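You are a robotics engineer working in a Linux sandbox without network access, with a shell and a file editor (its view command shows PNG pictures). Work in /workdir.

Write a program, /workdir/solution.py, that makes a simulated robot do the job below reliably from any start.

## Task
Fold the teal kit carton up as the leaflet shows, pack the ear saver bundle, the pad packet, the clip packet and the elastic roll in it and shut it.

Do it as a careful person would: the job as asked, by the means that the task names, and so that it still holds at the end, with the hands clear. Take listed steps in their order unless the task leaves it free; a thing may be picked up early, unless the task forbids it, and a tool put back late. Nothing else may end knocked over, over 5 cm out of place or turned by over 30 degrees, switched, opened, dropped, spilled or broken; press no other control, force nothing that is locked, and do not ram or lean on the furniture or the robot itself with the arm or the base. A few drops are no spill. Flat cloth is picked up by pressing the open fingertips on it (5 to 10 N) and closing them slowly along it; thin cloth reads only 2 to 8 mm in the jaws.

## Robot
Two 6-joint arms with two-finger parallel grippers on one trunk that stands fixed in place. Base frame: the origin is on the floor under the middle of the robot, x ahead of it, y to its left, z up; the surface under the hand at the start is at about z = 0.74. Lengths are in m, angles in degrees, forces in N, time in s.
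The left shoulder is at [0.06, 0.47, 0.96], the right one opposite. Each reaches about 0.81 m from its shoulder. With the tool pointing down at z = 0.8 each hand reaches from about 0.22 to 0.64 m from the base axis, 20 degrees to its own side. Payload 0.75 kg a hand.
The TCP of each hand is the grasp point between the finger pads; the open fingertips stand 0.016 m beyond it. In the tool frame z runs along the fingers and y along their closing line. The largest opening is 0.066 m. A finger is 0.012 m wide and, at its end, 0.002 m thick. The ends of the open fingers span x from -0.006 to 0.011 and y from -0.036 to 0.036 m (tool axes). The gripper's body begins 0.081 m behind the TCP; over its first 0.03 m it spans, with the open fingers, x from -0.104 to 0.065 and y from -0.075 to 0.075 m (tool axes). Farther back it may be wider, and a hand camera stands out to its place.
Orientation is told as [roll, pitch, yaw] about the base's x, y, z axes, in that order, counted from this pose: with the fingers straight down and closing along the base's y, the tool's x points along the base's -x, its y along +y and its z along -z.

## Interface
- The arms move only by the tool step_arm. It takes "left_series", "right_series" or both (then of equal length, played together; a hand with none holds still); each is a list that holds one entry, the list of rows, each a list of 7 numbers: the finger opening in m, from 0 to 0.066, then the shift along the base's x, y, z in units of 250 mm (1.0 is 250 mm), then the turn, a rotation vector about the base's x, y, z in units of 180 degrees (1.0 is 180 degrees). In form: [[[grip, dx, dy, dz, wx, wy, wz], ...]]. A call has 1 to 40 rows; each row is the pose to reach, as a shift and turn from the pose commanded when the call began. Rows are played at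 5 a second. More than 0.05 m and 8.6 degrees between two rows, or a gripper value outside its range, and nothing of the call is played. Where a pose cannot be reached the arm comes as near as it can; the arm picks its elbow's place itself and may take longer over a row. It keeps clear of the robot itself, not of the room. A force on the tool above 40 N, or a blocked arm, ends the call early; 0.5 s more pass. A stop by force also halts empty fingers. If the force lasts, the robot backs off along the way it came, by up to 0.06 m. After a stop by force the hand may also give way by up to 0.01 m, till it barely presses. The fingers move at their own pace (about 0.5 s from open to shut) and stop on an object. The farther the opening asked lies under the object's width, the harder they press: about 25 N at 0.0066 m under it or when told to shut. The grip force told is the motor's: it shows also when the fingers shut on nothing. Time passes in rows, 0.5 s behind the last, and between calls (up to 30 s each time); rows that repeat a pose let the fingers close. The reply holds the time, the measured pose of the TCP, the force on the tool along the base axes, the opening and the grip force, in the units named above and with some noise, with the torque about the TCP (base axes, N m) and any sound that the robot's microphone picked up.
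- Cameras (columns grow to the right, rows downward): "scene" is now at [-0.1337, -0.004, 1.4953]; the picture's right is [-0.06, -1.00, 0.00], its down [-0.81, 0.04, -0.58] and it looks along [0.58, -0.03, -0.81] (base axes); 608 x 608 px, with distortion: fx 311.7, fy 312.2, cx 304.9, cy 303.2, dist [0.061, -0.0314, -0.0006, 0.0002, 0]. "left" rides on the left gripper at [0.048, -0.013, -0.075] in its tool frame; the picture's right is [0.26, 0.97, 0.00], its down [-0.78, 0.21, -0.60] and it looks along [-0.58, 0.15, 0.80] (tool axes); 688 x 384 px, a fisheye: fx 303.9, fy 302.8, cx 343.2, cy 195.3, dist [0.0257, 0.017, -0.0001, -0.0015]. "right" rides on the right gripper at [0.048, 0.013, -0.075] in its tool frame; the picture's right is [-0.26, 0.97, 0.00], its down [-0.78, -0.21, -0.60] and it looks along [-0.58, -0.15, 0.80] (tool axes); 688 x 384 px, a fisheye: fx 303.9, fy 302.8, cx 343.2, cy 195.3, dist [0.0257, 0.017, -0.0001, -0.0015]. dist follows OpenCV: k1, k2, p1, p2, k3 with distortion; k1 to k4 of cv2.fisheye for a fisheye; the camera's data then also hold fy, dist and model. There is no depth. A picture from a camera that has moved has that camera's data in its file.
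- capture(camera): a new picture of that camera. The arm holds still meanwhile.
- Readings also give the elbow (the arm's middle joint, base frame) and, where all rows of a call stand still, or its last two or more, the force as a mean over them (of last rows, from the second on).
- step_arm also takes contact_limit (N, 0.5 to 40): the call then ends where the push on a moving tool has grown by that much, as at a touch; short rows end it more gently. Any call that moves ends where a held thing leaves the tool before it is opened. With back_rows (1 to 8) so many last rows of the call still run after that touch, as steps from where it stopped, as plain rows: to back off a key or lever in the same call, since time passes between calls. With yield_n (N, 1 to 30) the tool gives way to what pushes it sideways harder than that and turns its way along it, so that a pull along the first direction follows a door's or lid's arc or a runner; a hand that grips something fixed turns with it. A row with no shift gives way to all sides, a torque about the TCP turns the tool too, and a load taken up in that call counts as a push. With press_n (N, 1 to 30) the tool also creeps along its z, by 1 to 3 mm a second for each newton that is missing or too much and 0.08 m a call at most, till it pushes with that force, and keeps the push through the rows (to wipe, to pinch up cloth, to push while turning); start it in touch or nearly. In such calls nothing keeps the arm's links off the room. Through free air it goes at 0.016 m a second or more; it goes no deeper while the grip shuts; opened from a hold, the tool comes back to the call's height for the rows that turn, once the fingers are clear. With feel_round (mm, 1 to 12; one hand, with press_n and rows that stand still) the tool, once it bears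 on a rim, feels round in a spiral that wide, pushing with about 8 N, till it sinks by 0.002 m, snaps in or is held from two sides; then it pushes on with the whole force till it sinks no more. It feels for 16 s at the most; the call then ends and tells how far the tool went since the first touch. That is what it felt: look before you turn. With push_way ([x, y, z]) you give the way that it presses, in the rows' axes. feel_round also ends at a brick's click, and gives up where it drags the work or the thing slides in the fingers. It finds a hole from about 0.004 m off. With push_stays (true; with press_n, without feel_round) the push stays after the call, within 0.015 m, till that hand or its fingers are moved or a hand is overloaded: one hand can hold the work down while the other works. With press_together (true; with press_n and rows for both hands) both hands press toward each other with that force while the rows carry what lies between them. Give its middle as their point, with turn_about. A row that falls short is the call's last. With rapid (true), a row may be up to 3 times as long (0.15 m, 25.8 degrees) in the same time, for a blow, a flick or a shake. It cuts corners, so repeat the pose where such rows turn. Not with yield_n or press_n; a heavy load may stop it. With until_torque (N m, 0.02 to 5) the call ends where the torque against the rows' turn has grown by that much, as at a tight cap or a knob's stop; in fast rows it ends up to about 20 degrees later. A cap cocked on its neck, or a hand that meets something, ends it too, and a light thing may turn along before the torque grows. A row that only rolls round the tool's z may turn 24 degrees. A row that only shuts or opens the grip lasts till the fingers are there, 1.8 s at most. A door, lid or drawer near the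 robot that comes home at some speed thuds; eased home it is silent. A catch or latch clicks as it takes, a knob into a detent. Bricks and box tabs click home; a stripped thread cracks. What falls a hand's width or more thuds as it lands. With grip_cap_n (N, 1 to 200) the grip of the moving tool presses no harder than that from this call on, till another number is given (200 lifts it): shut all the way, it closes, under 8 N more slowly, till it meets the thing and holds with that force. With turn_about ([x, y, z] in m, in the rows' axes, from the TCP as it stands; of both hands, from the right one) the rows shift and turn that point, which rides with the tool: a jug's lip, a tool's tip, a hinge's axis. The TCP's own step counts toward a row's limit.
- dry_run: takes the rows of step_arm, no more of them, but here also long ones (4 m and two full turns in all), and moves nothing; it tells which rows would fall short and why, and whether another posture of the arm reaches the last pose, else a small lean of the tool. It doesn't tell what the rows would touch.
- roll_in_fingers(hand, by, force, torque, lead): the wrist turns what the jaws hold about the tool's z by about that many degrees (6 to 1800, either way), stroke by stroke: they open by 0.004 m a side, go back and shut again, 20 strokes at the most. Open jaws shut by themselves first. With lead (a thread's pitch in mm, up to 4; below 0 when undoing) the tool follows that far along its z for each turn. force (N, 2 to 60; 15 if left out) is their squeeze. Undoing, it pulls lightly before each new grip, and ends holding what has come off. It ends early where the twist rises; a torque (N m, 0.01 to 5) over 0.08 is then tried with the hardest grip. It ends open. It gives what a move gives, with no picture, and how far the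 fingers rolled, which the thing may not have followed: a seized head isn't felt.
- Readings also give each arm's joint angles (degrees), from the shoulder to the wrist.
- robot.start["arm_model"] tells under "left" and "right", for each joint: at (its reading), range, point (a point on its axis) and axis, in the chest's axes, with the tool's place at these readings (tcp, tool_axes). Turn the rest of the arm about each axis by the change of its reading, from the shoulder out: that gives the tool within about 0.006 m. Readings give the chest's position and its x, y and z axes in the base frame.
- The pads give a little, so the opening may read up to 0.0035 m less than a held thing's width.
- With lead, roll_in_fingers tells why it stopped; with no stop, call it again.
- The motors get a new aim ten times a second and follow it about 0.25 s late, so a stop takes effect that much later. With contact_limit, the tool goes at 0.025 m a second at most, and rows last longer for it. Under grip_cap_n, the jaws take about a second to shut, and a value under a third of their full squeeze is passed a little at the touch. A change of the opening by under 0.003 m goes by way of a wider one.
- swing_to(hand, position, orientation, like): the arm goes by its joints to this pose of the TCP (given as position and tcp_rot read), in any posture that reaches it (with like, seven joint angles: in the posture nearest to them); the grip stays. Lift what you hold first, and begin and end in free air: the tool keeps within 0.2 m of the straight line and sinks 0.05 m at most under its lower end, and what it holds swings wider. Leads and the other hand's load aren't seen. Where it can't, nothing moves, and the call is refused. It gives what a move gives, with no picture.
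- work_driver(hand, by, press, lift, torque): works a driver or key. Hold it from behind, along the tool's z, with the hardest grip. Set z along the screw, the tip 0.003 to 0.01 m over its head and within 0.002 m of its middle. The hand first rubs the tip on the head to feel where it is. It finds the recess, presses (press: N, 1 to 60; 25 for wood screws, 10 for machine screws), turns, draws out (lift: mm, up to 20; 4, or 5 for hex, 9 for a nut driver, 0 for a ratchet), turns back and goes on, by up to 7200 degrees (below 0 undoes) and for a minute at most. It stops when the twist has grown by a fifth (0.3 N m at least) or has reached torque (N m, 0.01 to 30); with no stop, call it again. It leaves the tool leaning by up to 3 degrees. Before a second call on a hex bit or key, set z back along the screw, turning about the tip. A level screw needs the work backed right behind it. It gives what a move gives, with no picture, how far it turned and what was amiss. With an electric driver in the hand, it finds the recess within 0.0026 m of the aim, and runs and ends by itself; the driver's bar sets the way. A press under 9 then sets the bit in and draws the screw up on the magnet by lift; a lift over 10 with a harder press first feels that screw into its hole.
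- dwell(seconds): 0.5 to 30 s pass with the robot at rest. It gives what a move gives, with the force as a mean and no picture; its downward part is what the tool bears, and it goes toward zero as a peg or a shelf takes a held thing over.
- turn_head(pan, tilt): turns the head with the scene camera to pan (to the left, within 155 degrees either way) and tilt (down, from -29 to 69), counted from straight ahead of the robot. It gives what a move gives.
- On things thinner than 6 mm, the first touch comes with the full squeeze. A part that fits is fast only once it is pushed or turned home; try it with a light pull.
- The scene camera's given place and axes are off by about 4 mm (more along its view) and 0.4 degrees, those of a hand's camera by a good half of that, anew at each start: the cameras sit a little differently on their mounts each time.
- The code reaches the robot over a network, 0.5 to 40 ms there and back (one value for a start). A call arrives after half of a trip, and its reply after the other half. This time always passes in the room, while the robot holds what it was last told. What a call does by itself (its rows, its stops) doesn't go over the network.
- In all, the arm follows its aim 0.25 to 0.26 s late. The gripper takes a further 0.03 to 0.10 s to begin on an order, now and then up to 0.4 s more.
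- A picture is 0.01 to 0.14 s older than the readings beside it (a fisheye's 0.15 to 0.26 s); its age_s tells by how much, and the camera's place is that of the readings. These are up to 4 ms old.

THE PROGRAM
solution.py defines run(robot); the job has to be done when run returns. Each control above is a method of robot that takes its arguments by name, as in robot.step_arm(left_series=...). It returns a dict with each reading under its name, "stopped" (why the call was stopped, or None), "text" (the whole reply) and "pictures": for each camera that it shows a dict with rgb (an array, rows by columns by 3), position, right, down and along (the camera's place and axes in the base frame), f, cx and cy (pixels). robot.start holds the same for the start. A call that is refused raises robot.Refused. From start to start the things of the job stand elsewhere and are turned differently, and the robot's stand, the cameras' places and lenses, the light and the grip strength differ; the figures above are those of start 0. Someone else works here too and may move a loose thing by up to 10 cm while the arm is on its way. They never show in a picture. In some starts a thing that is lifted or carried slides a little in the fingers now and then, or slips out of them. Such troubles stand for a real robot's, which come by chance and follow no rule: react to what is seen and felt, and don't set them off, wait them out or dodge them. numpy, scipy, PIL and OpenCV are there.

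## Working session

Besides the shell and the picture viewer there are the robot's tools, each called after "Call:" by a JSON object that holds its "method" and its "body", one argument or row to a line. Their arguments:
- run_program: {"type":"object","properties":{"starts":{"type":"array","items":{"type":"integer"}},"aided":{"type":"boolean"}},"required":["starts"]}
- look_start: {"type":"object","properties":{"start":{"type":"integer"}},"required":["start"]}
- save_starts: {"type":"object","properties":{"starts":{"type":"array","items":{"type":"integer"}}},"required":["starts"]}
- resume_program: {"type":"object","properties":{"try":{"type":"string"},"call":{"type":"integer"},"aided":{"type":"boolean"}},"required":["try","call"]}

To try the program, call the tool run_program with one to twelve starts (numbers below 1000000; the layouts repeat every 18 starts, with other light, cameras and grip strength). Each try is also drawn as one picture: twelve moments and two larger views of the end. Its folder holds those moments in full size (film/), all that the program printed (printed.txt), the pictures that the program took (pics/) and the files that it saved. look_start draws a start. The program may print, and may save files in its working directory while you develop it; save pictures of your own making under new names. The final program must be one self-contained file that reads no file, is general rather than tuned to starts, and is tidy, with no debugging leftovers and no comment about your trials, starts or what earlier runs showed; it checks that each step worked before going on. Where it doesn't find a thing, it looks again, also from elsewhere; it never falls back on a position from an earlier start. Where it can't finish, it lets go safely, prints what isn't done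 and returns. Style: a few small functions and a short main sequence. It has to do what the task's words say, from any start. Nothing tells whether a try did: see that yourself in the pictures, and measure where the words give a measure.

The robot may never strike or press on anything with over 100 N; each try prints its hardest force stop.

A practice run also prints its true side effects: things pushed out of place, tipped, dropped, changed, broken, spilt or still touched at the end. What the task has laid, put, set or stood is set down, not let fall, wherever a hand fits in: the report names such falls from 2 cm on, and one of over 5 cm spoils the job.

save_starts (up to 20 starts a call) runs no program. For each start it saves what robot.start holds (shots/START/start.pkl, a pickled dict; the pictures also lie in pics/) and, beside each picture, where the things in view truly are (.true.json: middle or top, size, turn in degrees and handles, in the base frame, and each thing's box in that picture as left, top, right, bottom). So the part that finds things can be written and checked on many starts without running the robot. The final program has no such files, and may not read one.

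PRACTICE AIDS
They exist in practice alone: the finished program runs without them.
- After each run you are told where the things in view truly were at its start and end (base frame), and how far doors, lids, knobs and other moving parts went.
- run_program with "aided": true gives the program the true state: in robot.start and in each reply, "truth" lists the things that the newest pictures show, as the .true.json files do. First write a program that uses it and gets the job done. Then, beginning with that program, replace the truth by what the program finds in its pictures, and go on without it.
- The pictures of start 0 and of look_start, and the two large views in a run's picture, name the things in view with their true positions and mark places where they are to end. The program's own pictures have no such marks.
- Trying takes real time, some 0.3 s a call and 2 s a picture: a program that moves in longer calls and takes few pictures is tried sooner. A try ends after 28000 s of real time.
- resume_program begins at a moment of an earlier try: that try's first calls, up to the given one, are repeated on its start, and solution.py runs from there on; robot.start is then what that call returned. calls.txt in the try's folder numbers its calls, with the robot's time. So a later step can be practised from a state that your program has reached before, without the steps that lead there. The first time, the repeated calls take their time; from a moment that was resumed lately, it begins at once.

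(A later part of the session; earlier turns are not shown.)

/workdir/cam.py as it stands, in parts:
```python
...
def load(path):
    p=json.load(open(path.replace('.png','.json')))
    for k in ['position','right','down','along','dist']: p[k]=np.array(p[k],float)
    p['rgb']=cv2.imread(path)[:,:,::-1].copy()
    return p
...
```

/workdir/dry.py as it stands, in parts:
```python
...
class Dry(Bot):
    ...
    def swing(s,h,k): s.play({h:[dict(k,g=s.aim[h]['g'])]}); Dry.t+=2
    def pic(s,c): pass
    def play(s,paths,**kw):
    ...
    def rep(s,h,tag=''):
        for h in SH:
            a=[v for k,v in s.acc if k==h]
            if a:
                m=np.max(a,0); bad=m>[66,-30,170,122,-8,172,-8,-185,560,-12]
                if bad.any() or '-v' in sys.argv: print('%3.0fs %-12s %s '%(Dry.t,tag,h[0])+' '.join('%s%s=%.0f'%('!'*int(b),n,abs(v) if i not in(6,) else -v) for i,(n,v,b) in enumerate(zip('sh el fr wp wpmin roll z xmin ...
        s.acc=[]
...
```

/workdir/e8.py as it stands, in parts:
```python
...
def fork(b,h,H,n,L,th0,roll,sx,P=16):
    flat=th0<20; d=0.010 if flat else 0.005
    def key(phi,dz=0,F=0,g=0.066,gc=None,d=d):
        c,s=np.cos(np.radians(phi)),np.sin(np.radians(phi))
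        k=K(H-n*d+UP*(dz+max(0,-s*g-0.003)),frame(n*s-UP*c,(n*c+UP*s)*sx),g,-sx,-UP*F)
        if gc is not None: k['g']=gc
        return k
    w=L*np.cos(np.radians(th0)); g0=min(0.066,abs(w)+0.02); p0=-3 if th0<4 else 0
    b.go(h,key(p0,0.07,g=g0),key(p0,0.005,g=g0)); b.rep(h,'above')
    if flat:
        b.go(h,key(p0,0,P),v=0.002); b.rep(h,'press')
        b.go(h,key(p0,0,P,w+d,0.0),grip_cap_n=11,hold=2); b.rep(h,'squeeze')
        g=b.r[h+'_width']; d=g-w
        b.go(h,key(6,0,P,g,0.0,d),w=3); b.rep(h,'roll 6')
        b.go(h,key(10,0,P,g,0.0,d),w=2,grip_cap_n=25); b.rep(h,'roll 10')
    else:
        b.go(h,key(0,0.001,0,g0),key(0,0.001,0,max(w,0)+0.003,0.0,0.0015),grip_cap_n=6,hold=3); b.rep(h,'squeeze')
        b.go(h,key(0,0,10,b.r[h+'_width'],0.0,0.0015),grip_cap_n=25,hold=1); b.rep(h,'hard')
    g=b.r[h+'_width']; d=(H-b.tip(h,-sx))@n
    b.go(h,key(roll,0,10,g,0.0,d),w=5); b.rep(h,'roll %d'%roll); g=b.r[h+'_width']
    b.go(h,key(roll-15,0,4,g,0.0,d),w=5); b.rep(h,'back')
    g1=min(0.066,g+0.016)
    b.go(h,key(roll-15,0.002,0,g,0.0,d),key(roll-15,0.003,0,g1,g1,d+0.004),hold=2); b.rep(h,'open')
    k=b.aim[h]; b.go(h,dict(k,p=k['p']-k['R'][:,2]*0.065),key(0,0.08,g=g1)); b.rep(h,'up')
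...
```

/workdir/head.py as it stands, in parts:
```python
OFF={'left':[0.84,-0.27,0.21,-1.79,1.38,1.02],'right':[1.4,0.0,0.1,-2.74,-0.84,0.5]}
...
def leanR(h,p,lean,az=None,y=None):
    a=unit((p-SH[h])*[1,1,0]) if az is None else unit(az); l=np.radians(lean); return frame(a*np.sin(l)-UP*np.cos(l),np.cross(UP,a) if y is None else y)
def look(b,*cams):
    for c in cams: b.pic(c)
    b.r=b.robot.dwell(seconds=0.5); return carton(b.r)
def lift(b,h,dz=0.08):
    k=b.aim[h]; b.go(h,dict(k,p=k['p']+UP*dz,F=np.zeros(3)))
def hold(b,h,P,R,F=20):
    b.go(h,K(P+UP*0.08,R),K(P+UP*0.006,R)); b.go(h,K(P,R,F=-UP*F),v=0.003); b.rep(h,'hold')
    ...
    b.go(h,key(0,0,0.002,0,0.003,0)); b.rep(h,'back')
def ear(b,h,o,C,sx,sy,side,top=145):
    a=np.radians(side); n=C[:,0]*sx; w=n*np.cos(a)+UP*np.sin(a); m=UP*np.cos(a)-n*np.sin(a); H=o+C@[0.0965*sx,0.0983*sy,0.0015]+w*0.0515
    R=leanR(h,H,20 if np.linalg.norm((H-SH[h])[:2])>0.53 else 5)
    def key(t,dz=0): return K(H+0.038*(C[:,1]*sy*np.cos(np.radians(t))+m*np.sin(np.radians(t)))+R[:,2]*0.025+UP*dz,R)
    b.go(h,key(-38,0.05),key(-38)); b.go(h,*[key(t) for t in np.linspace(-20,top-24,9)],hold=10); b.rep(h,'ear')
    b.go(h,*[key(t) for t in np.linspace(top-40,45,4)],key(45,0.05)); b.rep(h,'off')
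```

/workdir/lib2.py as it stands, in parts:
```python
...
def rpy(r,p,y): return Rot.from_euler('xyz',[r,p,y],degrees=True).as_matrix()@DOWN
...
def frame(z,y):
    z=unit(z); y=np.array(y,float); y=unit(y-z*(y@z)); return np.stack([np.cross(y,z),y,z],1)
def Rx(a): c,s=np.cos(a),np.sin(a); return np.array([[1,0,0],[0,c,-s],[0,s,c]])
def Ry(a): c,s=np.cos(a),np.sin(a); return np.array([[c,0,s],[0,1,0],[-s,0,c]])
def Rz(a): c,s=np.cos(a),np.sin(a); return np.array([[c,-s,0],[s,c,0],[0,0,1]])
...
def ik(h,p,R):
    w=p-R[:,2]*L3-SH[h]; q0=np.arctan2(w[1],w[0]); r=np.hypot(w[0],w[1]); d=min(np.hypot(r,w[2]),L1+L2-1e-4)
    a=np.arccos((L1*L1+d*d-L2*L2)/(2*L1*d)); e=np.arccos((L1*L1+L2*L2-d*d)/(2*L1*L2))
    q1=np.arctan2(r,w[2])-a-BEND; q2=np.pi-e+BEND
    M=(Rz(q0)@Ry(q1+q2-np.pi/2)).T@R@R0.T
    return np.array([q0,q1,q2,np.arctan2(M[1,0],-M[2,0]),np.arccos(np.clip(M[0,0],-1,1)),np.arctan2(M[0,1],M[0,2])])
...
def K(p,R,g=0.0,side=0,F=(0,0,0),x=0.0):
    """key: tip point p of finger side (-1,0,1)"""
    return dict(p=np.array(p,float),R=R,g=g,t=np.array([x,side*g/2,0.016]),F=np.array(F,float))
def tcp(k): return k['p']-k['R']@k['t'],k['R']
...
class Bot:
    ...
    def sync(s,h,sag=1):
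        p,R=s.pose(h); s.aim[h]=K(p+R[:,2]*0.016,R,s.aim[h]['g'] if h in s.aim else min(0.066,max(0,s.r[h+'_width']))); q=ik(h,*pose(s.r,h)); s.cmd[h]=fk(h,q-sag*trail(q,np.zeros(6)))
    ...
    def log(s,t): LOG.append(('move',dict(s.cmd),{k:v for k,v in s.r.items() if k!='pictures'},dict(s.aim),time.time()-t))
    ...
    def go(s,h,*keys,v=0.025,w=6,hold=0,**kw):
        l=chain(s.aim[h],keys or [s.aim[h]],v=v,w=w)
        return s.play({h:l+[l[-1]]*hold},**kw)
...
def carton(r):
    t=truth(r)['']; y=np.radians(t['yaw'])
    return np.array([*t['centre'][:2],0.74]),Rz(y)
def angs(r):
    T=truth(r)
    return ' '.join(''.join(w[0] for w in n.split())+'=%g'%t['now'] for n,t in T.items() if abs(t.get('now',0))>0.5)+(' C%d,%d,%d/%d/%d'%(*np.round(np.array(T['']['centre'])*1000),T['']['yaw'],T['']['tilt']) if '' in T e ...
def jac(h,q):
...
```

```bash
cd /workdir; python3 - <<'E'
s=open('head.py').read()
s=s[:s.index('def ear(')]+'''def best(h,*options):
    return min(options,key=lambda ks:max(abs(ik(h,*tcp(k))[5]) for k in ks)+3*(np.ptp([ik(h,*tcp(k))[5] for k in ks])>4))
def ear(b,h,o,C,sx,sy,top=148,pitch=0):
    a=np.radians(86); n=C[:,0]*sx; w=n*np.cos(a)+UP*np.sin(a); m=UP*np.cos(a)-n*np.sin(a); H=o+C@[0.0965*sx,0.0983*sy,0.0015]+w*0.026
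    def key(t,f):
        e=C[:,1]*sy*np.cos(np.radians(t))+m*np.sin(np.radians(t))
        return K(H+0.042*e,frame(-w+e*np.tan(np.radians(pitch)),np.cross(w,e)*f))
    ks=best(h,*[[key(t,f) for t in np.linspace(0,top,21)] for f in(1,-1)]); k=ks[0]
    b.go(h,dict(k,p=k['p']+UP*0.05+n*0.005,g=0.036),w=7.5); b.go(h,dict(k,p=k['p']+n*0.003,g=0.036),k,hold=2,grip_cap_n=200); b.rep(h,'ear grip')
    b.go(h,*ks[1:],w=8,hold=8); b.rep(h,'ear')
    k=dict(ks[11],g=0.024); b.go(h,*ks[19:10:-1],w=8); b.go(h,k,k,dict(k,p=k['p']+UP*0.05)); b.rep(h,'off')
def shift(b,h,o,C,o2,sx=1):
    def gr(o,C,g,dz=0): return K(o+C@[0.0965*sx,0.0,0.007+dz],frame(-UP,C[:,0]),g)
    b.go(h,gr(o,C,0.05,0.06),gr(o,C,0.05)); b.go(h,gr(o,C,0),hold=3,grip_cap_n=200)
    o,C=np.array([*o2,0.74]),Rz(np.pi)
    b.go(h,gr(o,C,0),v=0.012,w=3); b.go(h,gr(o,C,0.04),hold=1); lift(b,h,0.07); b.rep(h,'moved')
'''
open('head.py','w').write(s)
s=open('lib2.py').read().replace("abs(t.get('now',0))>0.5","abs(t.get('now',0))>1.5 and abs(t['now']-SEEN.get(n,0))>0.9 and not SEEN.update({n:t['now']})").replace("def angs(r):","SEEN={}\ndef angs(r):")
open('lib2.py','w').write(s)
E
cat > e19.py <<'E'
def main(robot):
    b=Bot(robot,OFF); h='right'
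    b.sync(h); k=b.aim[h]; b.go(h,dict(k,p=k['p']+UP*0.09)); b.swing(h,K([0.37,-0.2,0.88],rpy(0,0,89))); b.swing('left',K([0.3,0.2,0.9],rpy(0,0,-60)))
    o,C=look(b,'scene','right','left')
    shift(b,h,o,C,(0.355,-0.16)); o,C=carton(b.r)
    for sy in (1,-1): ear(b,h,o,C,1,sy); o,C=carton(b.r)
    P=o+C@[0,0.04,0.005]; hold(b,'right',P,leanR('right',P,28,-C[:,1]))
    o,C=look(b,'scene','right','left'); h='left'; n=-C[:,1]
    def key(y,z,lean,g,F=0):
        c,s=np.cos(np.radians(lean)),np.sin(np.radians(lean))
        return K(o+n*y+UP*z,frame(-n*s-UP*c,n*c-UP*s),g,1,-UP*F)
    b.go(h,key(0.226,0.06,45,0.066),key(0.226,0.005,45,0.066)); b.go(h,key(0.226,0.001,45,0.066,7),v=0.002); b.rep(h,'down')
    for y in (0.214,0.209,0.204):
        b.go(h,key(y,0.001,45,0.066,7),v=0.003); b.rep(h,'wedge %g'%y)
    b.pic('left')
    for t in (5,12,20,30):
        b.go(h,key(0.1016+0.1*np.cos(np.radians(t)),0.001+0.1*np.sin(np.radians(t)),45,0.066),v=0.004); b.rep(h,'lift %g'%t)
    b.pic('left')
E
cat lib2.py head.py e19.py > solution.py; python3 dry.py .355 -.16 180 80; tail -1 runs/025_start7/calls.txt
```

```text
205 416.8 s dwellTraceback (most recent call last):
  File "/workdir/dry.py", line 42, in <module>
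    G['Bot']=Dry; G['say']=lambda*a:0; G['main'](FR()); Dry.me.rep('left','end'); print('time',round(Dry.t))
                                       ~~~~~~~~~^^^^^^
  File "<string>", line 176, in main
  File "<string>", line 51, in sync
  File "<string>", line 26, in pose
KeyError: 'right_position'
```

```bash
cd /workdir; sed -i 's/    def pic(s,c): pass/    def pic(s,c): pass\n    def sync(s,h): pass/' dry.py;  python3 dry.py .355 -.16 180 80
```

```text
time 76
```

Call:
{"method": "resume_program", "body": {
  "try": "025_start7",
  "call": 205,
  "aided": true
}}

```text
start 7: the program ran to its end; ended at 497 s after 48 calls; force stops 2, the hardest at 40 N; side effects: kit box is still touched; kit box right front ear is still touched; picture: runs/026_start7/film.png
truly, at the start (base frame, m): teal kit carton middle [0.392, -0.112, 0.741], turned 157.0 degrees; ear saver bundle middle [0.268, 0.258, 0.75], turned 41.0 degrees; teal kit carton inside top [0.392, -0.113, 0.743], turned 157.0 degrees; pad packet middle [0.545, 0.148, 0.751], turned -6.0 degrees; clip packet middle [0.456, 0.219, 0.751], turned -101.0 degrees; elastic roll middle [0.308, 0.144, 0.75], turned 180.0 degrees; teal kit carton right side middle [0.279, -0.064, 0.741], turned to 0.0 degrees (shut 90.0, open 0.0); teal kit carton right front ear middle [0.329, 0.054, 0.741], turned to -0.0 degrees (shut 90.0, open 0.0); shield visor middle [0.499, 0.49, 0.82], turned -93.0 degrees; wide pad middle [0.245, 0.38, 0.749], turned -85.0 degrees; teal kit carton front wall middle [0.442, 0.006, 0.741], turned to -0.0 degrees (shut 90.0, open 0.0); chin guard middle [0.391, 0.49, 0.747], turned -88.0 degrees; teal kit carton right back ear middle [0.229, -0.182, 0.741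], turned to 0.0 degrees (shut 90.0, open 0.0); teal kit carton wall top middle [0.454, 0.034, 0.741], turned to -0.0 degrees (shut 90.0, open 0.0); wide pad middle [0.245, 0.45, 0.749], turned -88.0 degrees; teal kit carton inner wall middle [0.465, 0.061, 0.741], turned to 0.0 degrees (shut 90.0, open 0.0)
truly, at the end (base frame, m): teal kit carton middle [0.32, -0.124, 0.741], turned -160.0 degrees; ear saver bundle middle [0.268, 0.258, 0.75], turned 41.0 degrees; teal kit carton inside top [0.32, -0.126, 0.743], turned -160.0 degrees; pad packet middle [0.545, 0.148, 0.751], turned -6.0 degrees; clip packet middle [0.456, 0.219, 0.751], turned -101.0 degrees; elastic roll middle [0.308, 0.144, 0.75], turned 180.0 degrees; teal kit carton back wall middle [0.364, -0.244, 0.741], turned to 0.1 degrees (shut 90.0, open 0.0); teal kit carton inner wall middle [0.255, 0.052, 0.742], turned to 0.4 degrees (shut 90.0, open 0.0); teal kit carton wall top middle [0.265, 0.024, 0.742], turned to 0.8 degrees (shut 90.0, open 0.0); teal kit carton front wall middle [0.275, -0.004, 0.742], turned to 0.0 degrees (shut 90.0, open 0.0); teal kit carton right back ear middle [0.29, -0.255, 0.77], turned to 60.2 degrees (shut 90.0, open 0.0); teal kit carton left back ear middle [0.433, -0.195, 0.777], turned to 75.7 degrees (shut 90.0, open 0.0); teal kit carton right side middle [0.227, -0.158, 0.768], turned to 86.0 degrees (shut 90.0, open 0.0); teal kit carton left front ear middle [0.36, 0.002, 0.778], turned to 77.7 degrees (shut 90.0, open 0.0); teal kit carton left side middle [0.421, -0.087, 0.766], turned to 65.0 degrees (shut 90.0, open 0.0); teal kit carton right front ear middle [0.185, -0.038, 0.768], turned to 3.7 degrees (shut 90.0, open 0.0)
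truly, parts that move: teal kit carton right side turns from 90 (shut) to 0 (open) degrees: 0 at the start, 0 to 112.3 on the way, 86 at the end; teal kit carton right front ear turns from 90 (shut) to 0 (open) degrees: -0 at the start, -4 to 8.7 on the way, 3.7 at the end; teal kit carton front wall turns from 90 (shut) to 0 (open) degrees: -0 at the start, -0.1 to 0.6 on the way, 0 at the end; teal kit carton right back ear turns from 90 (shut) to 0 (open) degrees: 0 at the start, -4.4 to 125.2 on the way, 60.2 at the end; teal kit carton wall top turns from 90 (shut) to 0 (open) degrees: -0 at the start, -0.1 to 1 on the way, 0.8 at the end; teal kit carton inner wall turns from 90 (shut) to 0 (open) degrees: 0 at the start, -0.1 to 0.4 on the way, 0.4 at the end; teal kit carton left side turns from 90 (shut) to 0 (open) degrees: 32.6 at the start, 32.6 to 127.8 on the way, 65 at the end; teal kit carton left back ear turns from 90 (shut) to 0 (open) degrees: 0.5 at the start, 0.1 to 137.7 on the way, 75.7 at the end
real time moves 112 pics 12
```

```bash
cd /workdir; cat $(ls -d runs/*|tail -1)/out.txt
```

```text
11 moved r e0.1,0.0,0.3 F2,2,-1 g39.8/0 rs=83.9 rbe=2.7 lfe=77.8 lbe=75.8 ls=65 C356,-158,742/-180/0
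STOP stopped in row 6 (right hand): the force on the tool passed its limit at 40 N (the readings are from after the stop); the commanded pose is now the measured one
14 ear grip r e-1.7,-2.7,-4.2 F2,0,-11 g1.9/29  C353,-158,747/-179/2
15 ear r e5.9,3.4,6.6 F3,2,8 g2.4/29 rbe=125.2 rs=92.3 rfe=8.7 C314,-124,741/-158/0
17 off r e-0.0,-1.1,-0.7 F2,2,-1 g24.0/0 rbe=60.2 rs=87.5 C319,-124,742/-160/0
    right hand out of reach, approached as far as the arm can row 14 (row 14: the arm would meet the robot's body; short by 0.018 m and 8.0 degrees)
STOP stopped in row 14 (right hand): the arm was blocked (arm near the robot's body); the commanded pose is now the measured one
    right hand out of reach, approached as far as the arm can row 1 (row 1: the arm would meet the robot's body; short by 0.004 m and 1.0 degrees)
STOP None
21 ear grip r e0.1,-3.1,-8.7 F2,1,-9 g36.0/0 rfe=3.6 C319,-124,742/-160/0
    right hand out of reach, approached as far as the arm can row 1 (row 1: the arm would meet the robot's body; short by 0.012 m and 3.0 degrees)
STOP None
23 ear r e-0.7,-3.7,-9.0 F-0,-1,-8 g0.0/23  C319,-124,742/-160/0
25 off r e-0.4,-0.2,-0.3 F-1,-3,-3 g24.0/0  C319,-124,742/-160/0
27 hold r e0.5,0.3,2.5 F5,1,18 g0.0/23 rs=86 C320,-124,741/-160/0
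    left hand out of reach, approached as far as the arm can row 18 (row 18: the arm would meet the robot's body; short by 0.007 m and 0.0 degrees)
STOP None
    left hand out of reach, approached as far as the arm can row 4 (row 4: the arm would meet the robot's body; short by 0.003 m and 0.0 degrees)
STOP None
34 down l e0.0,-1.6,-5.2 F4,-10,-12 g66.0/0  C320,-124,741/-160/0
    left hand out of reach, approached as far as the arm can row 5 (row 5: the arm would meet the robot's body; short by 0.004 m and 0.0 degrees)
STOP None
36 wedge 0.214 l e-0.2,-2.0,-4.8 F3,-9,-12 g66.0/0  C320,-124,741/-160/0
    left hand out of reach, approached as far as the arm can row 6 (row 6: the arm would meet the robot's body; short by 0.005 m and 0.0 degrees)
STOP None
38 wedge 0.209 l e-0.1,-1.8,-5.6 F3,-9,-13 g66.0/0  C320,-124,741/-160/0
    left hand out of reach, approached as far as the arm can row 6 (row 6: the arm would meet the robot's body; short by 0.004 m and 0.0 degrees)
STOP None
40 wedge 0.204 l e-0.5,-1.6,-5.1 F3,-10,-11 g66.0/0  C320,-124,741/-160/0
42 lift 5 l e0.1,-0.3,0.4 F1,-1,0 g66.0/0  C320,-124,741/-160/0
43 lift 12 l e0.7,-0.3,-0.1 F2,0,-2 g66.0/0  C320,-124,741/-160/0
44 lift 20 l e0.9,0.4,-1.7 F1,2,-4 g66.0/0  C320,-124,741/-160/0
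45 lift 30 l e0.3,-0.4,-0.7 F1,-3,-0 g66.0/0  C320,-124,741/-160/0
```

```bash
cd /workdir; python3 - <<'E'
import pickle
s,L=pickle.load(open('runs/026_start7/log.pkl','rb'))
for i in (11,12,13):
    r=L[i][2]; print({k:v for k,v in r.items() if k.startswith('right') or k in('clock','stopped','sound')})
print(L[12][2]['text'][:400])
E
sed -n '205,222p' runs/026_start7/calls.txt
```

```text
{'stopped': None, 'clock': 437.8, 'right_position': [0.2507, -0.2996, 0.8339], 'right_tcp_rot': [2.3, 1.0, -93.0], 'right_contact_force': [0.5, -0.6, -1.2], 'right_moment': [0.09, -0.06, -0.01], 'right_width': 0.036, 'right_grip_force': 0.1, 'right_joint angles': [42.5, -1.4, 0.0, 140.8, -1.5, 38.3, 136.6], 'right_elbow': [0.0989, -0.435, 1.261], "right joints allow a turn about the tool's z of": [30.0, -310.0]}
{'stopped': 'stopped in row 6 (right hand): the force on the tool passed its limit at 40 N (the readings are from after the stop); the commanded pose is now the measured one', 'clock': 439.4, 'right_position': [0.2566, -0.3009, 0.792], 'right_tcp_rot': [3.2, 0.8, -93.8], 'right_contact_force': [0.6, -0.6, 4.3], 'right_moment': [0.36, -0.11, -0.04], 'right_width': 0.0019, 'right_grip_force': 28.2, 'right_joint angles': [42.0, 7.4, 0.0, 142.2, -3.7, 27.6, 139.0], 'right_elbow': [0.132, -0.405, 1.2499], "right joints allow a turn about the tool's z of": [30.0, -310.0]}
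{'stopped': None, 'clock': 440.1, 'right_position': [0.2539, -0.3032, 0.7978], 'right_tcp_rot': [2.7, 0.1, -93.8], 'right_contact_force': [2.2, 0.2, -10.8], 'right_moment': [0.11, -0.2, 0.07], 'right_width': 0.0019, 'right_grip_force': 29.0, 'right_joint angles': [42.1, 6.0, 0.0, 142.2, -3.7, 29.9, 139.1], 'right_elbow': [0.1271, -0.409, 1.2521]}
clock: 439.4
left_position: [0.3037, 0.1961, 0.912]
left_tcp_rot: [1.7, -0.3, -60.4]
left_contact_force: [-4.2, 5.2, -2.9]
left_moment: [-0.29, -0.23, 0.01]
left_width: 0.0
left_grip_force: 0.1
left_joint angles: [49.2, 7.5, 0.0, 109.9, -1.9, 62.1, -10.4]
left_elbow: [0.124, 0.396, 1.2499]
right_position: [0.2566, -0.3009, 0.792]
right_tcp_rot: [3.2, 0.8, -93.8]
right_contact_force: [0.6, -0.6, 4.
205 416.8 s dwell
206 418.5 s step_arm
207 420.0 s swing_to
208 421.2 s swing_to
209 421.2 s capture
210 421.3 s capture
211 421.3 s capture
212 422.3 s dwell
213 424.9 s step_arm
214 426.8 s step_arm
215 428.9 s step_arm
216 430.5 s step_arm
217 432.0 s step_arm
218 437.8 s step_arm
219 439.4 s step_arm
220 440.1 s swing_to
221 446.7 s step_arm
222 449.4 s step_arm
```

View /workdir/runs/026_start7/film.png

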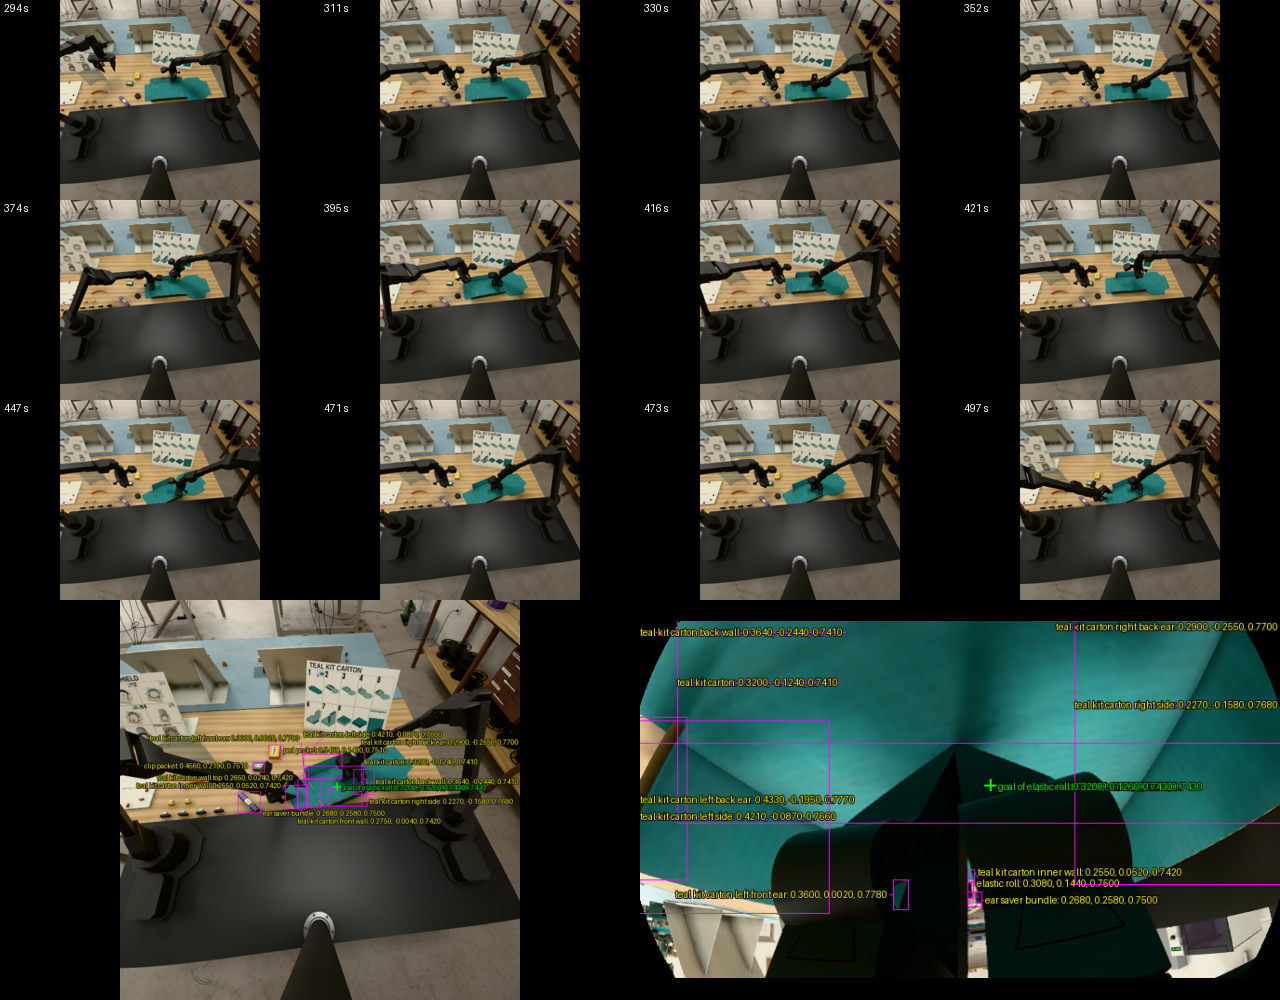

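```bash
cd /workdir; python3 - <<'E'
s=open('head.py').read()
a=s.index('def ear('); e=s.index('def shift(')
s=s[:a]+'''def ear(b,h,o,C,sx,sy,top=140):
    m=-C[:,0]*sx; f=C[:,1]*sy; H=o+C@[0.099*sx,0.0983*sy,0.02]; R=leanR(h,H,35,-f); sd=-np.sign(R[:,1]@m)
    def key(t,dz=0): return K(H+0.043*(f*np.cos(np.radians(t))+m*np.sin(np.radians(t)))+f*0.005+UP*dz,R,0.066,sd)
    b.go(h,key(-40,0.055),key(-40)); b.go(h,*[key(t) for t in np.linspace(-20,top,11)],hold=6); b.rep(h,'ear')
    b.go(h,*[key(t) for t in np.linspace(top-15,55,5)],key(55,0.055)); b.rep(h,'off')
'''+s[e:].replace('grip_cap_n=200','grip_cap_n=25')
open('head.py','w').write(s)
s=open('e19.py').read()
a=s.index('    shift('); e=s.index('    P=o+C@[0,0.04')
s=s[:a]+'''    shift(b,h,o,C,(0.355,-0.15)); o,C=carton(b.r)
    P=o+C@[0,-0.125,0.005]; hold(b,'left',P,leanR('left',P,25,C[:,1]))
    ear(b,h,o,C,1,1); lift(b,'left'); o,C=carton(b.r)
'''+s[e:].replace("    o,C=look(b,'scene','right','left'); h='left'","    ear(b,'left',o,C,1,-1)\n    o,C=look(b,'scene','right','left'); h='left'").replace("frame(-n*s-UP*c,n*c-UP*s),g,1,","frame(-n*s-UP*c,n*c-UP*s),g,1,")
open('e19.py','w').write(s)
E
cat lib2.py head.py e19.py > solution.py; python3 dry.py .355 -.15 180 80 -v | tail -16
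```

```text
 22s hold         l sh=47 el=79 fr=26 wp=60 wpmin=35 roll=55 z=55 xmin=280 xmax=430 hh=34
 29s ear          r sh=23 el=121 fr=88 wp=41 wpmin=28 roll=158 z=53 xmin=186 xmax=407 hh=42
 32s off          r sh=23 el=134 fr=79 wp=40 wpmin=32 roll=143 z=53 xmin=249 xmax=407 hh=123
 38s hold         l sh=45 el=79 fr=25 wp=44 wpmin=37 roll=54 z=71 xmin=280 xmax=430 hh=170
 38s hold         r sh=28 el=121 fr=60 wp=38 wpmin=28 roll=118 z=50 xmin=280 xmax=430 hh=66
 44s ear          l sh=47 el=81 fr=65 wp=38 wpmin=18 roll=90 z=53 xmin=186 xmax=407 hh=40
 47s off          l sh=47 el=82 fr=53 wp=29 wpmin=25 roll=81 z=53 xmin=249 xmax=407 hh=47
 54s down         l sh=37 el=95 fr=89 wp=33 wpmin=30 roll=66 z=40 xmin=277 xmax=460 hh=121
 55s wedge 0.214  l sh=38 el=107 fr=89 wp=32 wpmin=31 roll=37 z=40 xmin=290 xmax=459 hh=183
 57s wedge 0.209  l sh=38 el=106 fr=88 wp=31 wpmin=31 roll=34 z=40 xmin=290 xmax=459 hh=179
 58s wedge 0.204  l sh=38 el=105 fr=88 wp=31 wpmin=31 roll=33 z=40 xmin=290 xmax=459 hh=175
 59s lift 5       l sh=38 el=105 fr=87 wp=30 wpmin=30 roll=32 z=43 xmin=290 xmax=459 hh=168
 61s lift 12      l sh=37 el=105 fr=84 wp=31 wpmin=30 roll=29 z=52 xmin=290 xmax=459 hh=161
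 63s lift 20      l sh=35 el=104 fr=81 wp=31 wpmin=31 roll=26 z=64 xmin=290 xmax=459 hh=152
 65s lift 30      l sh=34 el=103 fr=78 wp=31 wpmin=31 roll=21 z=77 xmin=328 xmax=459 hh=140
time 65
```

Call:
{"method": "resume_program", "body": {
  "try": "025_start7",
  "call": 205,
  "aided": true
}}

```text
start 7: the program ran to its end; ended at 485 s after 39 calls; force stops 1, the hardest at 40 N; side effects: kit box is still touched; picture: runs/027_start7/film.png
truly, at the start (base frame, m): teal kit carton middle [0.392, -0.112, 0.741], turned 157.0 degrees; ear saver bundle middle [0.268, 0.258, 0.75], turned 41.0 degrees; teal kit carton inside top [0.392, -0.113, 0.743], turned 157.0 degrees; pad packet middle [0.545, 0.148, 0.751], turned -6.0 degrees; clip packet middle [0.456, 0.219, 0.751], turned -101.0 degrees; elastic roll middle [0.308, 0.144, 0.75], turned 180.0 degrees; teal kit carton right side middle [0.279, -0.064, 0.741], turned to 0.0 degrees (shut 90.0, open 0.0); teal kit carton right front ear middle [0.329, 0.054, 0.741], turned to -0.0 degrees (shut 90.0, open 0.0); shield visor middle [0.499, 0.49, 0.82], turned -93.0 degrees; wide pad middle [0.245, 0.38, 0.749], turned -85.0 degrees; teal kit carton front wall middle [0.442, 0.006, 0.741], turned to -0.0 degrees (shut 90.0, open 0.0); chin guard middle [0.391, 0.49, 0.747], turned -88.0 degrees; teal kit carton right back ear middle [0.229, -0.182, 0.741], turned to 0.0 degrees (shut 90.0, open 0.0); teal kit carton wall top middle [0.454, 0.034, 0.741], turned to -0.0 degrees (shut 90.0, open 0.0); wide pad middle [0.245, 0.45, 0.749], turned -88.0 degrees; teal kit carton inner wall middle [0.465, 0.061, 0.741], turned to 0.0 degrees (shut 90.0, open 0.0)
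truly, at the end (base frame, m): teal kit carton middle [0.353, -0.15, 0.741], turned -179.0 degrees; ear saver bundle middle [0.268, 0.258, 0.75], turned 41.0 degrees; teal kit carton inside top [0.353, -0.152, 0.743], turned -179.0 degrees; pad packet middle [0.545, 0.148, 0.751], turned -6.0 degrees; clip packet middle [0.456, 0.219, 0.751], turned -101.0 degrees; elastic roll middle [0.308, 0.144, 0.75], turned 180.0 degrees; teal kit carton inner wall middle [0.349, 0.037, 0.742], turned to 1.0 degrees (shut 90.0, open 0.0); teal kit carton wall top middle [0.349, 0.008, 0.742], turned to 0.8 degrees (shut 90.0, open 0.0); teal kit carton back wall middle [0.356, -0.278, 0.741], turned to 0.0 degrees (shut 90.0, open 0.0); teal kit carton front wall middle [0.35, -0.022, 0.741], turned to -0.0 degrees (shut 90.0, open 0.0); teal kit carton right back ear middle [0.281, -0.258, 0.773], turned to 74.0 degrees (shut 90.0, open 0.0); teal kit carton left back ear middle [0.438, -0.254, 0.778], turned to 75.7 degrees (shut 90.0, open 0.0); teal kit carton right side middle [0.251, -0.153, 0.768], turned to 77.8 degrees (shut 90.0, open 0.0); teal kit carton left side middle [0.461, -0.148, 0.766], turned to 65.0 degrees (shut 90.0, open 0.0); teal kit carton left front ear middle [0.432, -0.044, 0.778], turned to 77.7 degrees (shut 90.0, open 0.0); teal kit carton right front ear middle [0.276, -0.046, 0.773], turned to 75.0 degrees (shut 90.0, open 0.0)
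truly, parts that move: teal kit carton right side turns from 90 (shut) to 0 (open) degrees: 0 at the start, 0 to 89.4 on the way, 77.8 at the end; teal kit carton right front ear turns from 90 (shut) to 0 (open) degrees: -0 at the start, -0 to 139.7 on the way, 75 at the end; teal kit carton front wall turns from 90 (shut) to 0 (open) degrees: -0 at the start, -0.1 to 1.1 on the way, -0 at the end; teal kit carton right back ear turns from 90 (shut) to 0 (open) degrees: 0 at the start, 0 to 138.2 on the way, 74 at the end; teal kit carton wall top turns from 90 (shut) to 0 (open) degrees: -0 at the start, -0 to 1 on the way, 0.8 at the end; teal kit carton inner wall turns from 90 (shut) to 0 (open) degrees: 0 at the start, 0 to 1 on the way, 1 at the end; teal kit carton back wall turns from 90 (shut) to 0 (open) degrees: -0 at the start, -0 to 0.1 on the way, 0 at the end; teal kit carton left back ear turns from 90 (shut) to 0 (open) degrees: 75.8 at the start, 75.7 to 75.8 on the way, 75.7 at the end
real time moves 97 pics 11
```

```bash
cd /workdir; cat $(ls -d runs/*|tail -1)/out.txt
```

```text
11 moved r e-0.3,0.3,0.2 F3,6,-0 g39.8/0 rs=83.9 rbe=2.7 lfe=77.8 lbe=75.8 ls=65 C356,-148,741/-180/0
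13 hold l e0.1,0.9,2.2 F5,-6,15 g0.0/0  C356,-148,741/-180/0
15 ear r e0.9,-0.6,-0.2 F4,-1,-4 g65.8/0 rbe=138.2 rs=80 C356,-148,741/-180/0
16 off r e-1.3,-0.0,-0.4 F-4,1,-3 g66.0/0 rbe=74.2 C355,-147,741/-180/0
19 hold r e0.9,-1.1,2.5 F2,0,16 g0.0/22  C354,-141,741/-180/0
21 ear l e1.0,0.2,2.3 F2,-1,0 g65.8/0 rfe=139.7 rs=77.8 C354,-141,741/-180/0
22 off l e0.3,-0.7,0.7 F2,-4,-1 g65.8/0 rfe=75.1 C354,-141,741/-180/0
27 down l e-0.5,0.5,0.8 F-2,2,8 g64.8/0  C354,-141,741/-180/0
STOP stopped in row 6 (left hand): the force on the tool passed its limit at 40 N (the readings are from after the stop); the commanded pose is now the measured one
29 wedge 0.214 l e-0.1,-0.5,-7.7 F8,-9,-10 g65.8/0  C354,-141,741/-180/0
30 wedge 0.209 l e4.5,6.3,1.1 F1,10,12 g65.3/0  C354,-141,741/-180/0
31 wedge 0.204 l e5.6,7.2,0.9 F-3,12,13 g65.5/0  C354,-143,741/-180/0
33 lift 5 l e3.7,7.3,-5.4 F5,3,-3 g66.0/1  C354,-145,741/-179/0
34 lift 12 l e-0.3,2.0,-2.9 F1,-0,-3 g65.8/0  C353,-150,741/-179/0
35 lift 20 l e0.1,-1.5,0.3 F1,-2,-3 g65.8/0  C353,-150,741/-179/0
36 lift 30 l e0.5,-1.3,-0.2 F5,-4,-2 g65.8/0  C353,-150,741/-179/0
```

```bash
cd /workdir; cat >> head.py <<'E'
def tip_over(b,h,o,C,o2,sy,ang,pre,y=0.0):
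    def gr(o,C,g,a=0,dz=0):
        T=Rx(np.radians(-sy*a)); H=np.array([0,0.1016*sy,0.0015])
        return K(o+C@(H+T@([0.0965,y,0.012+dz]-H)),C@T@Rx(np.radians(sy*pre))@frame(-UP,[1,0,0]),g,F=-UP*min(a/8,4))
    b.go(h,gr(o,C,0.05,0,0.06),gr(o,C,0.05)); b.go(h,gr(o,C,0),hold=4,grip_cap_n=27); b.rep(h,'grip')
    o,C=np.array([*o2,0.74]),Rz(np.pi)
    b.go(h,gr(o,C,0),v=0.012,w=3); A=np.linspace(0,ang,int(ang/5)+1)
    b.go(h,*[gr(o,C,0,a) for a in A],hold=3); b.rep(h,'tilt')
    b.go(h,*[gr(o,C,0,a) for a in A[::-1]]); b.go(h,gr(o,C,0.04),hold=1); lift(b,h,0.07); b.rep(h,'down')
def roll_front(b,h,o,C):
    n=-C[:,1]; H=o+C@[0.01,-0.1016,0]
    def key(y,z,lean,g,pitch=0):
        c,s=np.cos(np.radians(lean)),np.sin(np.radians(lean))
        return K(H+n*y/1000+UP*z/1000,frame(-n*s-UP*c,n*c-UP*s)@Ry(-np.radians(pitch)),g/1000,-1)
    b.go(h,key(125,80,45,0),key(125,12,45,0),key(90,12,45,0)); b.rep(h,'under')
    for ks in ([(72,32,45,0),(55,52,45,0),(32,68,45,20),(8,78,45,40)],[(-10,75,45,40),(-28,66,42,40,5)],[(-36,54,25,42,10)],[(-35,40,8,38,15)],[(-25,31,0,27,15)],[(-15,29,0,17,15)],[(-8,29,0,10,15)]):
        b.go(h,*[key(*k) for k in ks],v=0.008,w=4); b.rep(h,str(ks[-1][:2]))
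        if ks[-1][0] in(-28,-25): b.pic('right')
    b.go(h,dict(b.aim[h],g=0),hold=4,grip_cap_n=200); b.rep(h,'pinch'); b.pic('right')
    b.go(h,dict(b.aim[h],g=0.04),hold=2); lift(b,h); b.rep(h,'free')
E
cat > e20.py <<'E'
def main(robot):
    b=Bot(robot,OFF); h='right'
    lift(b,h,0.09); b.swing(h,K([0.3,-0.15,0.88],rpy(0,0,89))); b.swing('left',K([0.33,0.25,0.9],rpy(0,0,0)))
    o,C=look(b,'scene','right')
    tip_over(b,h,o,C,(0.355,-0.13),-1,50,15); o,C=carton(b.r)
    P=o+C@[0,0.04,0.005]; hold(b,'right',P,leanR('right',P,28,-C[:,1]),25)
    o,C=look(b,'scene','right'); roll_front(b,'left',o,C); look(b,'scene','right','left'); b.rep(h)
E
cat lib2.py head.py e20.py > solution.py; python3 dry.py .355 -.13 180 80 -v | tail -16
```

```text
 13s grip         l sh=4 el=113 fr=0 wp=62 wpmin=62 roll=39 z=246 xmin=999 xmax=434 hh=221
 13s grip         r sh=24 el=100 fr=22 wp=92 wpmin=23 roll=54 z=78 !xmin=183 xmax=404 hh=224
 17s tilt         r sh=49 el=62 fr=22 wp=102 wpmin=23 roll=54 z=78 !xmin=183 xmax=333 hh=78
 23s down         r sh=49 el=62 fr=22 wp=102 wpmin=23 roll=54 z=78 !xmin=183 xmax=333 hh=78
 28s hold         r sh=30 el=118 fr=59 wp=36 wpmin=27 roll=108 z=50 xmin=270 xmax=430 hh=248
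 32s under        l sh=37 el=112 fr=96 wp=57 wpmin=32 roll=49 z=28 xmin=280 xmax=449 hh=201
 36s (8, 78)      l sh=37 el=100 fr=93 wp=32 wpmin=29 roll=42 z=33 xmin=280 xmax=449 hh=118
 38s (-28, 66)    l sh=39 el=94 fr=75 wp=29 wpmin=20 roll=15 z=73 xmin=272 xmax=449 hh=90
 40s (-36, 54)    l sh=42 el=82 fr=52 wp=30 wpmin=20 roll=57 z=78 xmin=266 xmax=438 hh=55
 42s (-35, 40)    l sh=49 el=66 fr=13 wp=52 wpmin=34 roll=73 z=99 xmin=260 xmax=429 hh=18
 43s (-25, 31)    l sh=54 el=56 fr=15 wp=64 wpmin=56 roll=73 z=97 xmin=260 xmax=420 !hh=9
 44s (-15, 29)    l sh=54 el=59 fr=15 wp=62 wpmin=62 roll=72 z=95 xmin=260 xmax=420 hh=14
 45s (-8, 29)     l sh=53 el=60 fr=16 wp=62 wpmin=62 roll=72 z=95 xmin=260 xmax=420 hh=18
 47s pinch        l sh=53 el=60 fr=16 wp=62 wpmin=62 roll=72 z=95 xmin=260 xmax=420 hh=18
 50s free         l sh=53 el=56 fr=16 wp=72 wpmin=62 roll=72 z=95 xmin=260 xmax=420 hh=18
time 51
```

```bash
cd /workdir; sed -i "s/leanR('right',P,28,-C\[:,1\])/leanR('right',P,28,-C[:,1],UP)/; s/(0.355,-0.13)/(0.36,-0.13)/" e20.py; cat lib2.py head.py e20.py > solution.py; python3 dry.py .36 -.13 180 80
```

```text
time 53
```

Call:
{"method": "resume_program", "body": {
  "try": "027_start7",
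  "call": 227,
  "aided": true
}}

```text
start 7: the program ran to its end; ended at 516 s after 36 calls; force stops 0; side effects: kit box is still touched; picture: runs/028_start7/film.png
truly, at the start (base frame, m): teal kit carton middle [0.392, -0.112, 0.741], turned 157.0 degrees; ear saver bundle middle [0.268, 0.258, 0.75], turned 41.0 degrees; teal kit carton inside top [0.392, -0.113, 0.743], turned 157.0 degrees; pad packet middle [0.545, 0.148, 0.751], turned -6.0 degrees; clip packet middle [0.456, 0.219, 0.751], turned -101.0 degrees; elastic roll middle [0.308, 0.144, 0.75], turned 180.0 degrees; teal kit carton right side middle [0.279, -0.064, 0.741], turned to 0.0 degrees (shut 90.0, open 0.0); teal kit carton right front ear middle [0.329, 0.054, 0.741], turned to -0.0 degrees (shut 90.0, open 0.0); shield visor middle [0.499, 0.49, 0.82], turned -93.0 degrees; wide pad middle [0.245, 0.38, 0.749], turned -85.0 degrees; teal kit carton front wall middle [0.442, 0.006, 0.741], turned to -0.0 degrees (shut 90.0, open 0.0); chin guard middle [0.391, 0.49, 0.747], turned -88.0 degrees; teal kit carton right back ear middle [0.229, -0.182, 0.741], turned to 0.0 degrees (shut 90.0, open 0.0); teal kit carton wall top middle [0.454, 0.034, 0.741], turned to -0.0 degrees (shut 90.0, open 0.0); wide pad middle [0.245, 0.45, 0.749], turned -88.0 degrees; teal kit carton inner wall middle [0.465, 0.061, 0.741], turned to 0.0 degrees (shut 90.0, open 0.0)
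truly, at the end (base frame, m): teal kit carton middle [0.36, -0.127, 0.741], turned -179.0 degrees; ear saver bundle middle [0.268, 0.258, 0.75], turned 41.0 degrees; teal kit carton inside top [0.36, -0.129, 0.743], turned -179.0 degrees; pad packet middle [0.545, 0.148, 0.751], turned -6.0 degrees; clip packet middle [0.456, 0.219, 0.751], turned -101.0 degrees; elastic roll middle [0.308, 0.144, 0.75], turned 180.0 degrees; teal kit carton back wall middle [0.362, -0.255, 0.741], turned to 0.1 degrees (shut 90.0, open 0.0); teal kit carton right back ear middle [0.29, -0.234, 0.771], turned to 73.9 degrees (shut 90.0, open 0.0); teal kit carton left back ear middle [0.443, -0.232, 0.777], turned to 75.6 degrees (shut 90.0, open 0.0); teal kit carton right front ear middle [0.288, -0.022, 0.771], turned to 74.5 degrees (shut 90.0, open 0.0); teal kit carton right side middle [0.261, -0.128, 0.768], turned to 84.2 degrees (shut 90.0, open 0.0); teal kit carton left side middle [0.468, -0.126, 0.766], turned to 65.0 degrees (shut 90.0, open 0.0); teal kit carton front wall middle [0.359, 0.001, 0.742], turned to 0.4 degrees (shut 90.0, open 0.0); teal kit carton left front ear middle [0.441, -0.022, 0.778], turned to 77.4 degrees (shut 90.0, open 0.0); teal kit carton wall top middle [0.359, 0.031, 0.742], turned to 1.1 degrees (shut 90.0, open 0.0); teal kit carton inner wall middle [0.358, 0.06, 0.743], turned to 1.2 degrees (shut 90.0, open 0.0)
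truly, parts that move: teal kit carton right side turns from 90 (shut) to 0 (open) degrees: 0 at the start, 0 to 89.9 on the way, 84.2 at the end; teal kit carton right front ear turns from 90 (shut) to 0 (open) degrees: -0 at the start, -0 to 139.7 on the way, 74.5 at the end; teal kit carton front wall turns from 90 (shut) to 0 (open) degrees: -0 at the start, -0.1 to 7 on the way, 0.4 at the end; teal kit carton right back ear turns from 90 (shut) to 0 (open) degrees: 0 at the start, 0 to 138.2 on the way, 73.9 at the end; teal kit carton wall top turns from 90 (shut) to 0 (open) degrees: -0 at the start, -0 to 4.8 on the way, 1.1 at the end; teal kit carton inner wall turns from 90 (shut) to 0 (open) degrees: 0 at the start, 0 to 4.2 on the way, 1.2 at the end; teal kit carton back wall turns from 90 (shut) to 0 (open) degrees: -0 at the start, -3.5 to 0.1 on the way, 0.1 at the end; teal kit carton left back ear turns from 90 (shut) to 0 (open) degrees: 75.8 at the start, 75.6 to 75.8 on the way, 75.6 at the end
real time moves 80 pics 15
```

```bash
cd /workdir; cat $(ls -d runs/*|tail -1)/out.txt
```

```text
7 grip r e0.0,0.4,0.7 F-0,1,-0 g1.9/29 rs=89.2 rbe=74 rfe=75 ls=65 lbe=75.7 lfe=77.6 C342,-155,742/-176/0
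9 tilt r e0.4,0.4,2.2 F-8,-20,1 g1.9/29 fw=7 bw=-3.5 wt=4.8 iw=4.2 C360,-88,818/180/27
12 down r e-0.6,-0.4,-0.6 F-2,-3,-2 g39.8/0 rs=84.3 C361,-127,741/-179/0
14 hold r e-0.5,-1.6,-1.3 F10,4,17 g0.0/23  C361,-127,741/-179/0
17 under l e-0.0,0.7,-0.1 F-0,1,-0 g0.0/21  C361,-127,741/-179/0
18 (8, 78) l e-1.0,0.6,-1.0 F-3,3,-1 g40.1/0  C361,-127,741/-179/0
19 (-28, 66) l e-0.6,1.0,-1.4 F-6,8,0 g40.1/0  C361,-127,741/-179/0
21 (-36, 54) l e-0.4,0.2,-0.6 F-1,2,-3 g42.0/0  C361,-127,741/-179/0
22 (-35, 40) l e0.4,0.9,0.6 F1,-1,-1 g37.9/0  C360,-127,741/-179/0
23 (-25, 31) l e-0.7,0.3,0.1 F-3,6,-2 g26.9/0  C360,-127,741/-179/0
25 (-15, 29) l e0.5,0.1,-0.7 F2,-4,-1 g16.8/0  C360,-127,741/-179/0
26 (-8, 29) l e0.3,0.6,-1.3 F3,-4,-2 g9.8/0  C360,-127,741/-179/0
27 pinch l e-0.1,0.4,-1.3 F4,-7,-2 g0.0/22  C360,-127,741/-179/0
30 free l e-0.5,0.4,0.9 F-0,2,-2 g40.1/0  C360,-127,741/-179/0
33  r e-1.1,-2.2,-1.6 F4,3,17 g0.0/23  C360,-127,741/-179/0
```

```bash
cd /workdir; python3 - <<'E'
s=open('head.py').read()
a=s.index('def tip_over('); e=s.index('def roll_front(')
s=s[:a]+s[e:]
s=s.replace("""    b.go(h,key(125,80,45,0),key(125,12,45,0),key(90,12,45,0)); b.rep(h,'under')
""","""    def gr(g,dz=0): return K(o+C@[0.0965,-0.04,0.012+dz],frame(-UP,C[:,0]),g)
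    b.go('right',gr(0.05,0.06),gr(0.05)); b.go('right',gr(0),hold=4,grip_cap_n=27); b.go('right',gr(0,0.018),v=0.005); b.rep('right','raised')
    b.go(h,key(130,80,45,0),key(130,9,45,0),key(99,9,45,0)); b.rep(h,'under')
    b.go('right',gr(0,0.003),v=0.005); b.go('right',gr(0.04,0.003),hold=1); lift(b,'right',0.07); b.rep('right','let go')
    P=o+C@[0,0.04,0.005]; hold(b,'right',P,leanR('right',P,28,-C[:,1],UP),25)
""")
open('head.py','w').write(s)
E
cat > e20.py <<'E'
def main(robot):
    b=Bot(robot,OFF); h='right'
    b.swing(h,K([0.27,-0.12,0.85],rpy(0,0,89))); b.swing('left',K([0.33,0.2,0.87],rpy(0,0,0)))
    o,C=look(b,'scene','right'); roll_front(b,'left',o,C); look(b,'scene','right','left'); b.rep(h)
E
cat lib2.py head.py e20.py > solution.py; python3 dry.py .36 -.13 180 80
```

```text
time 46
```

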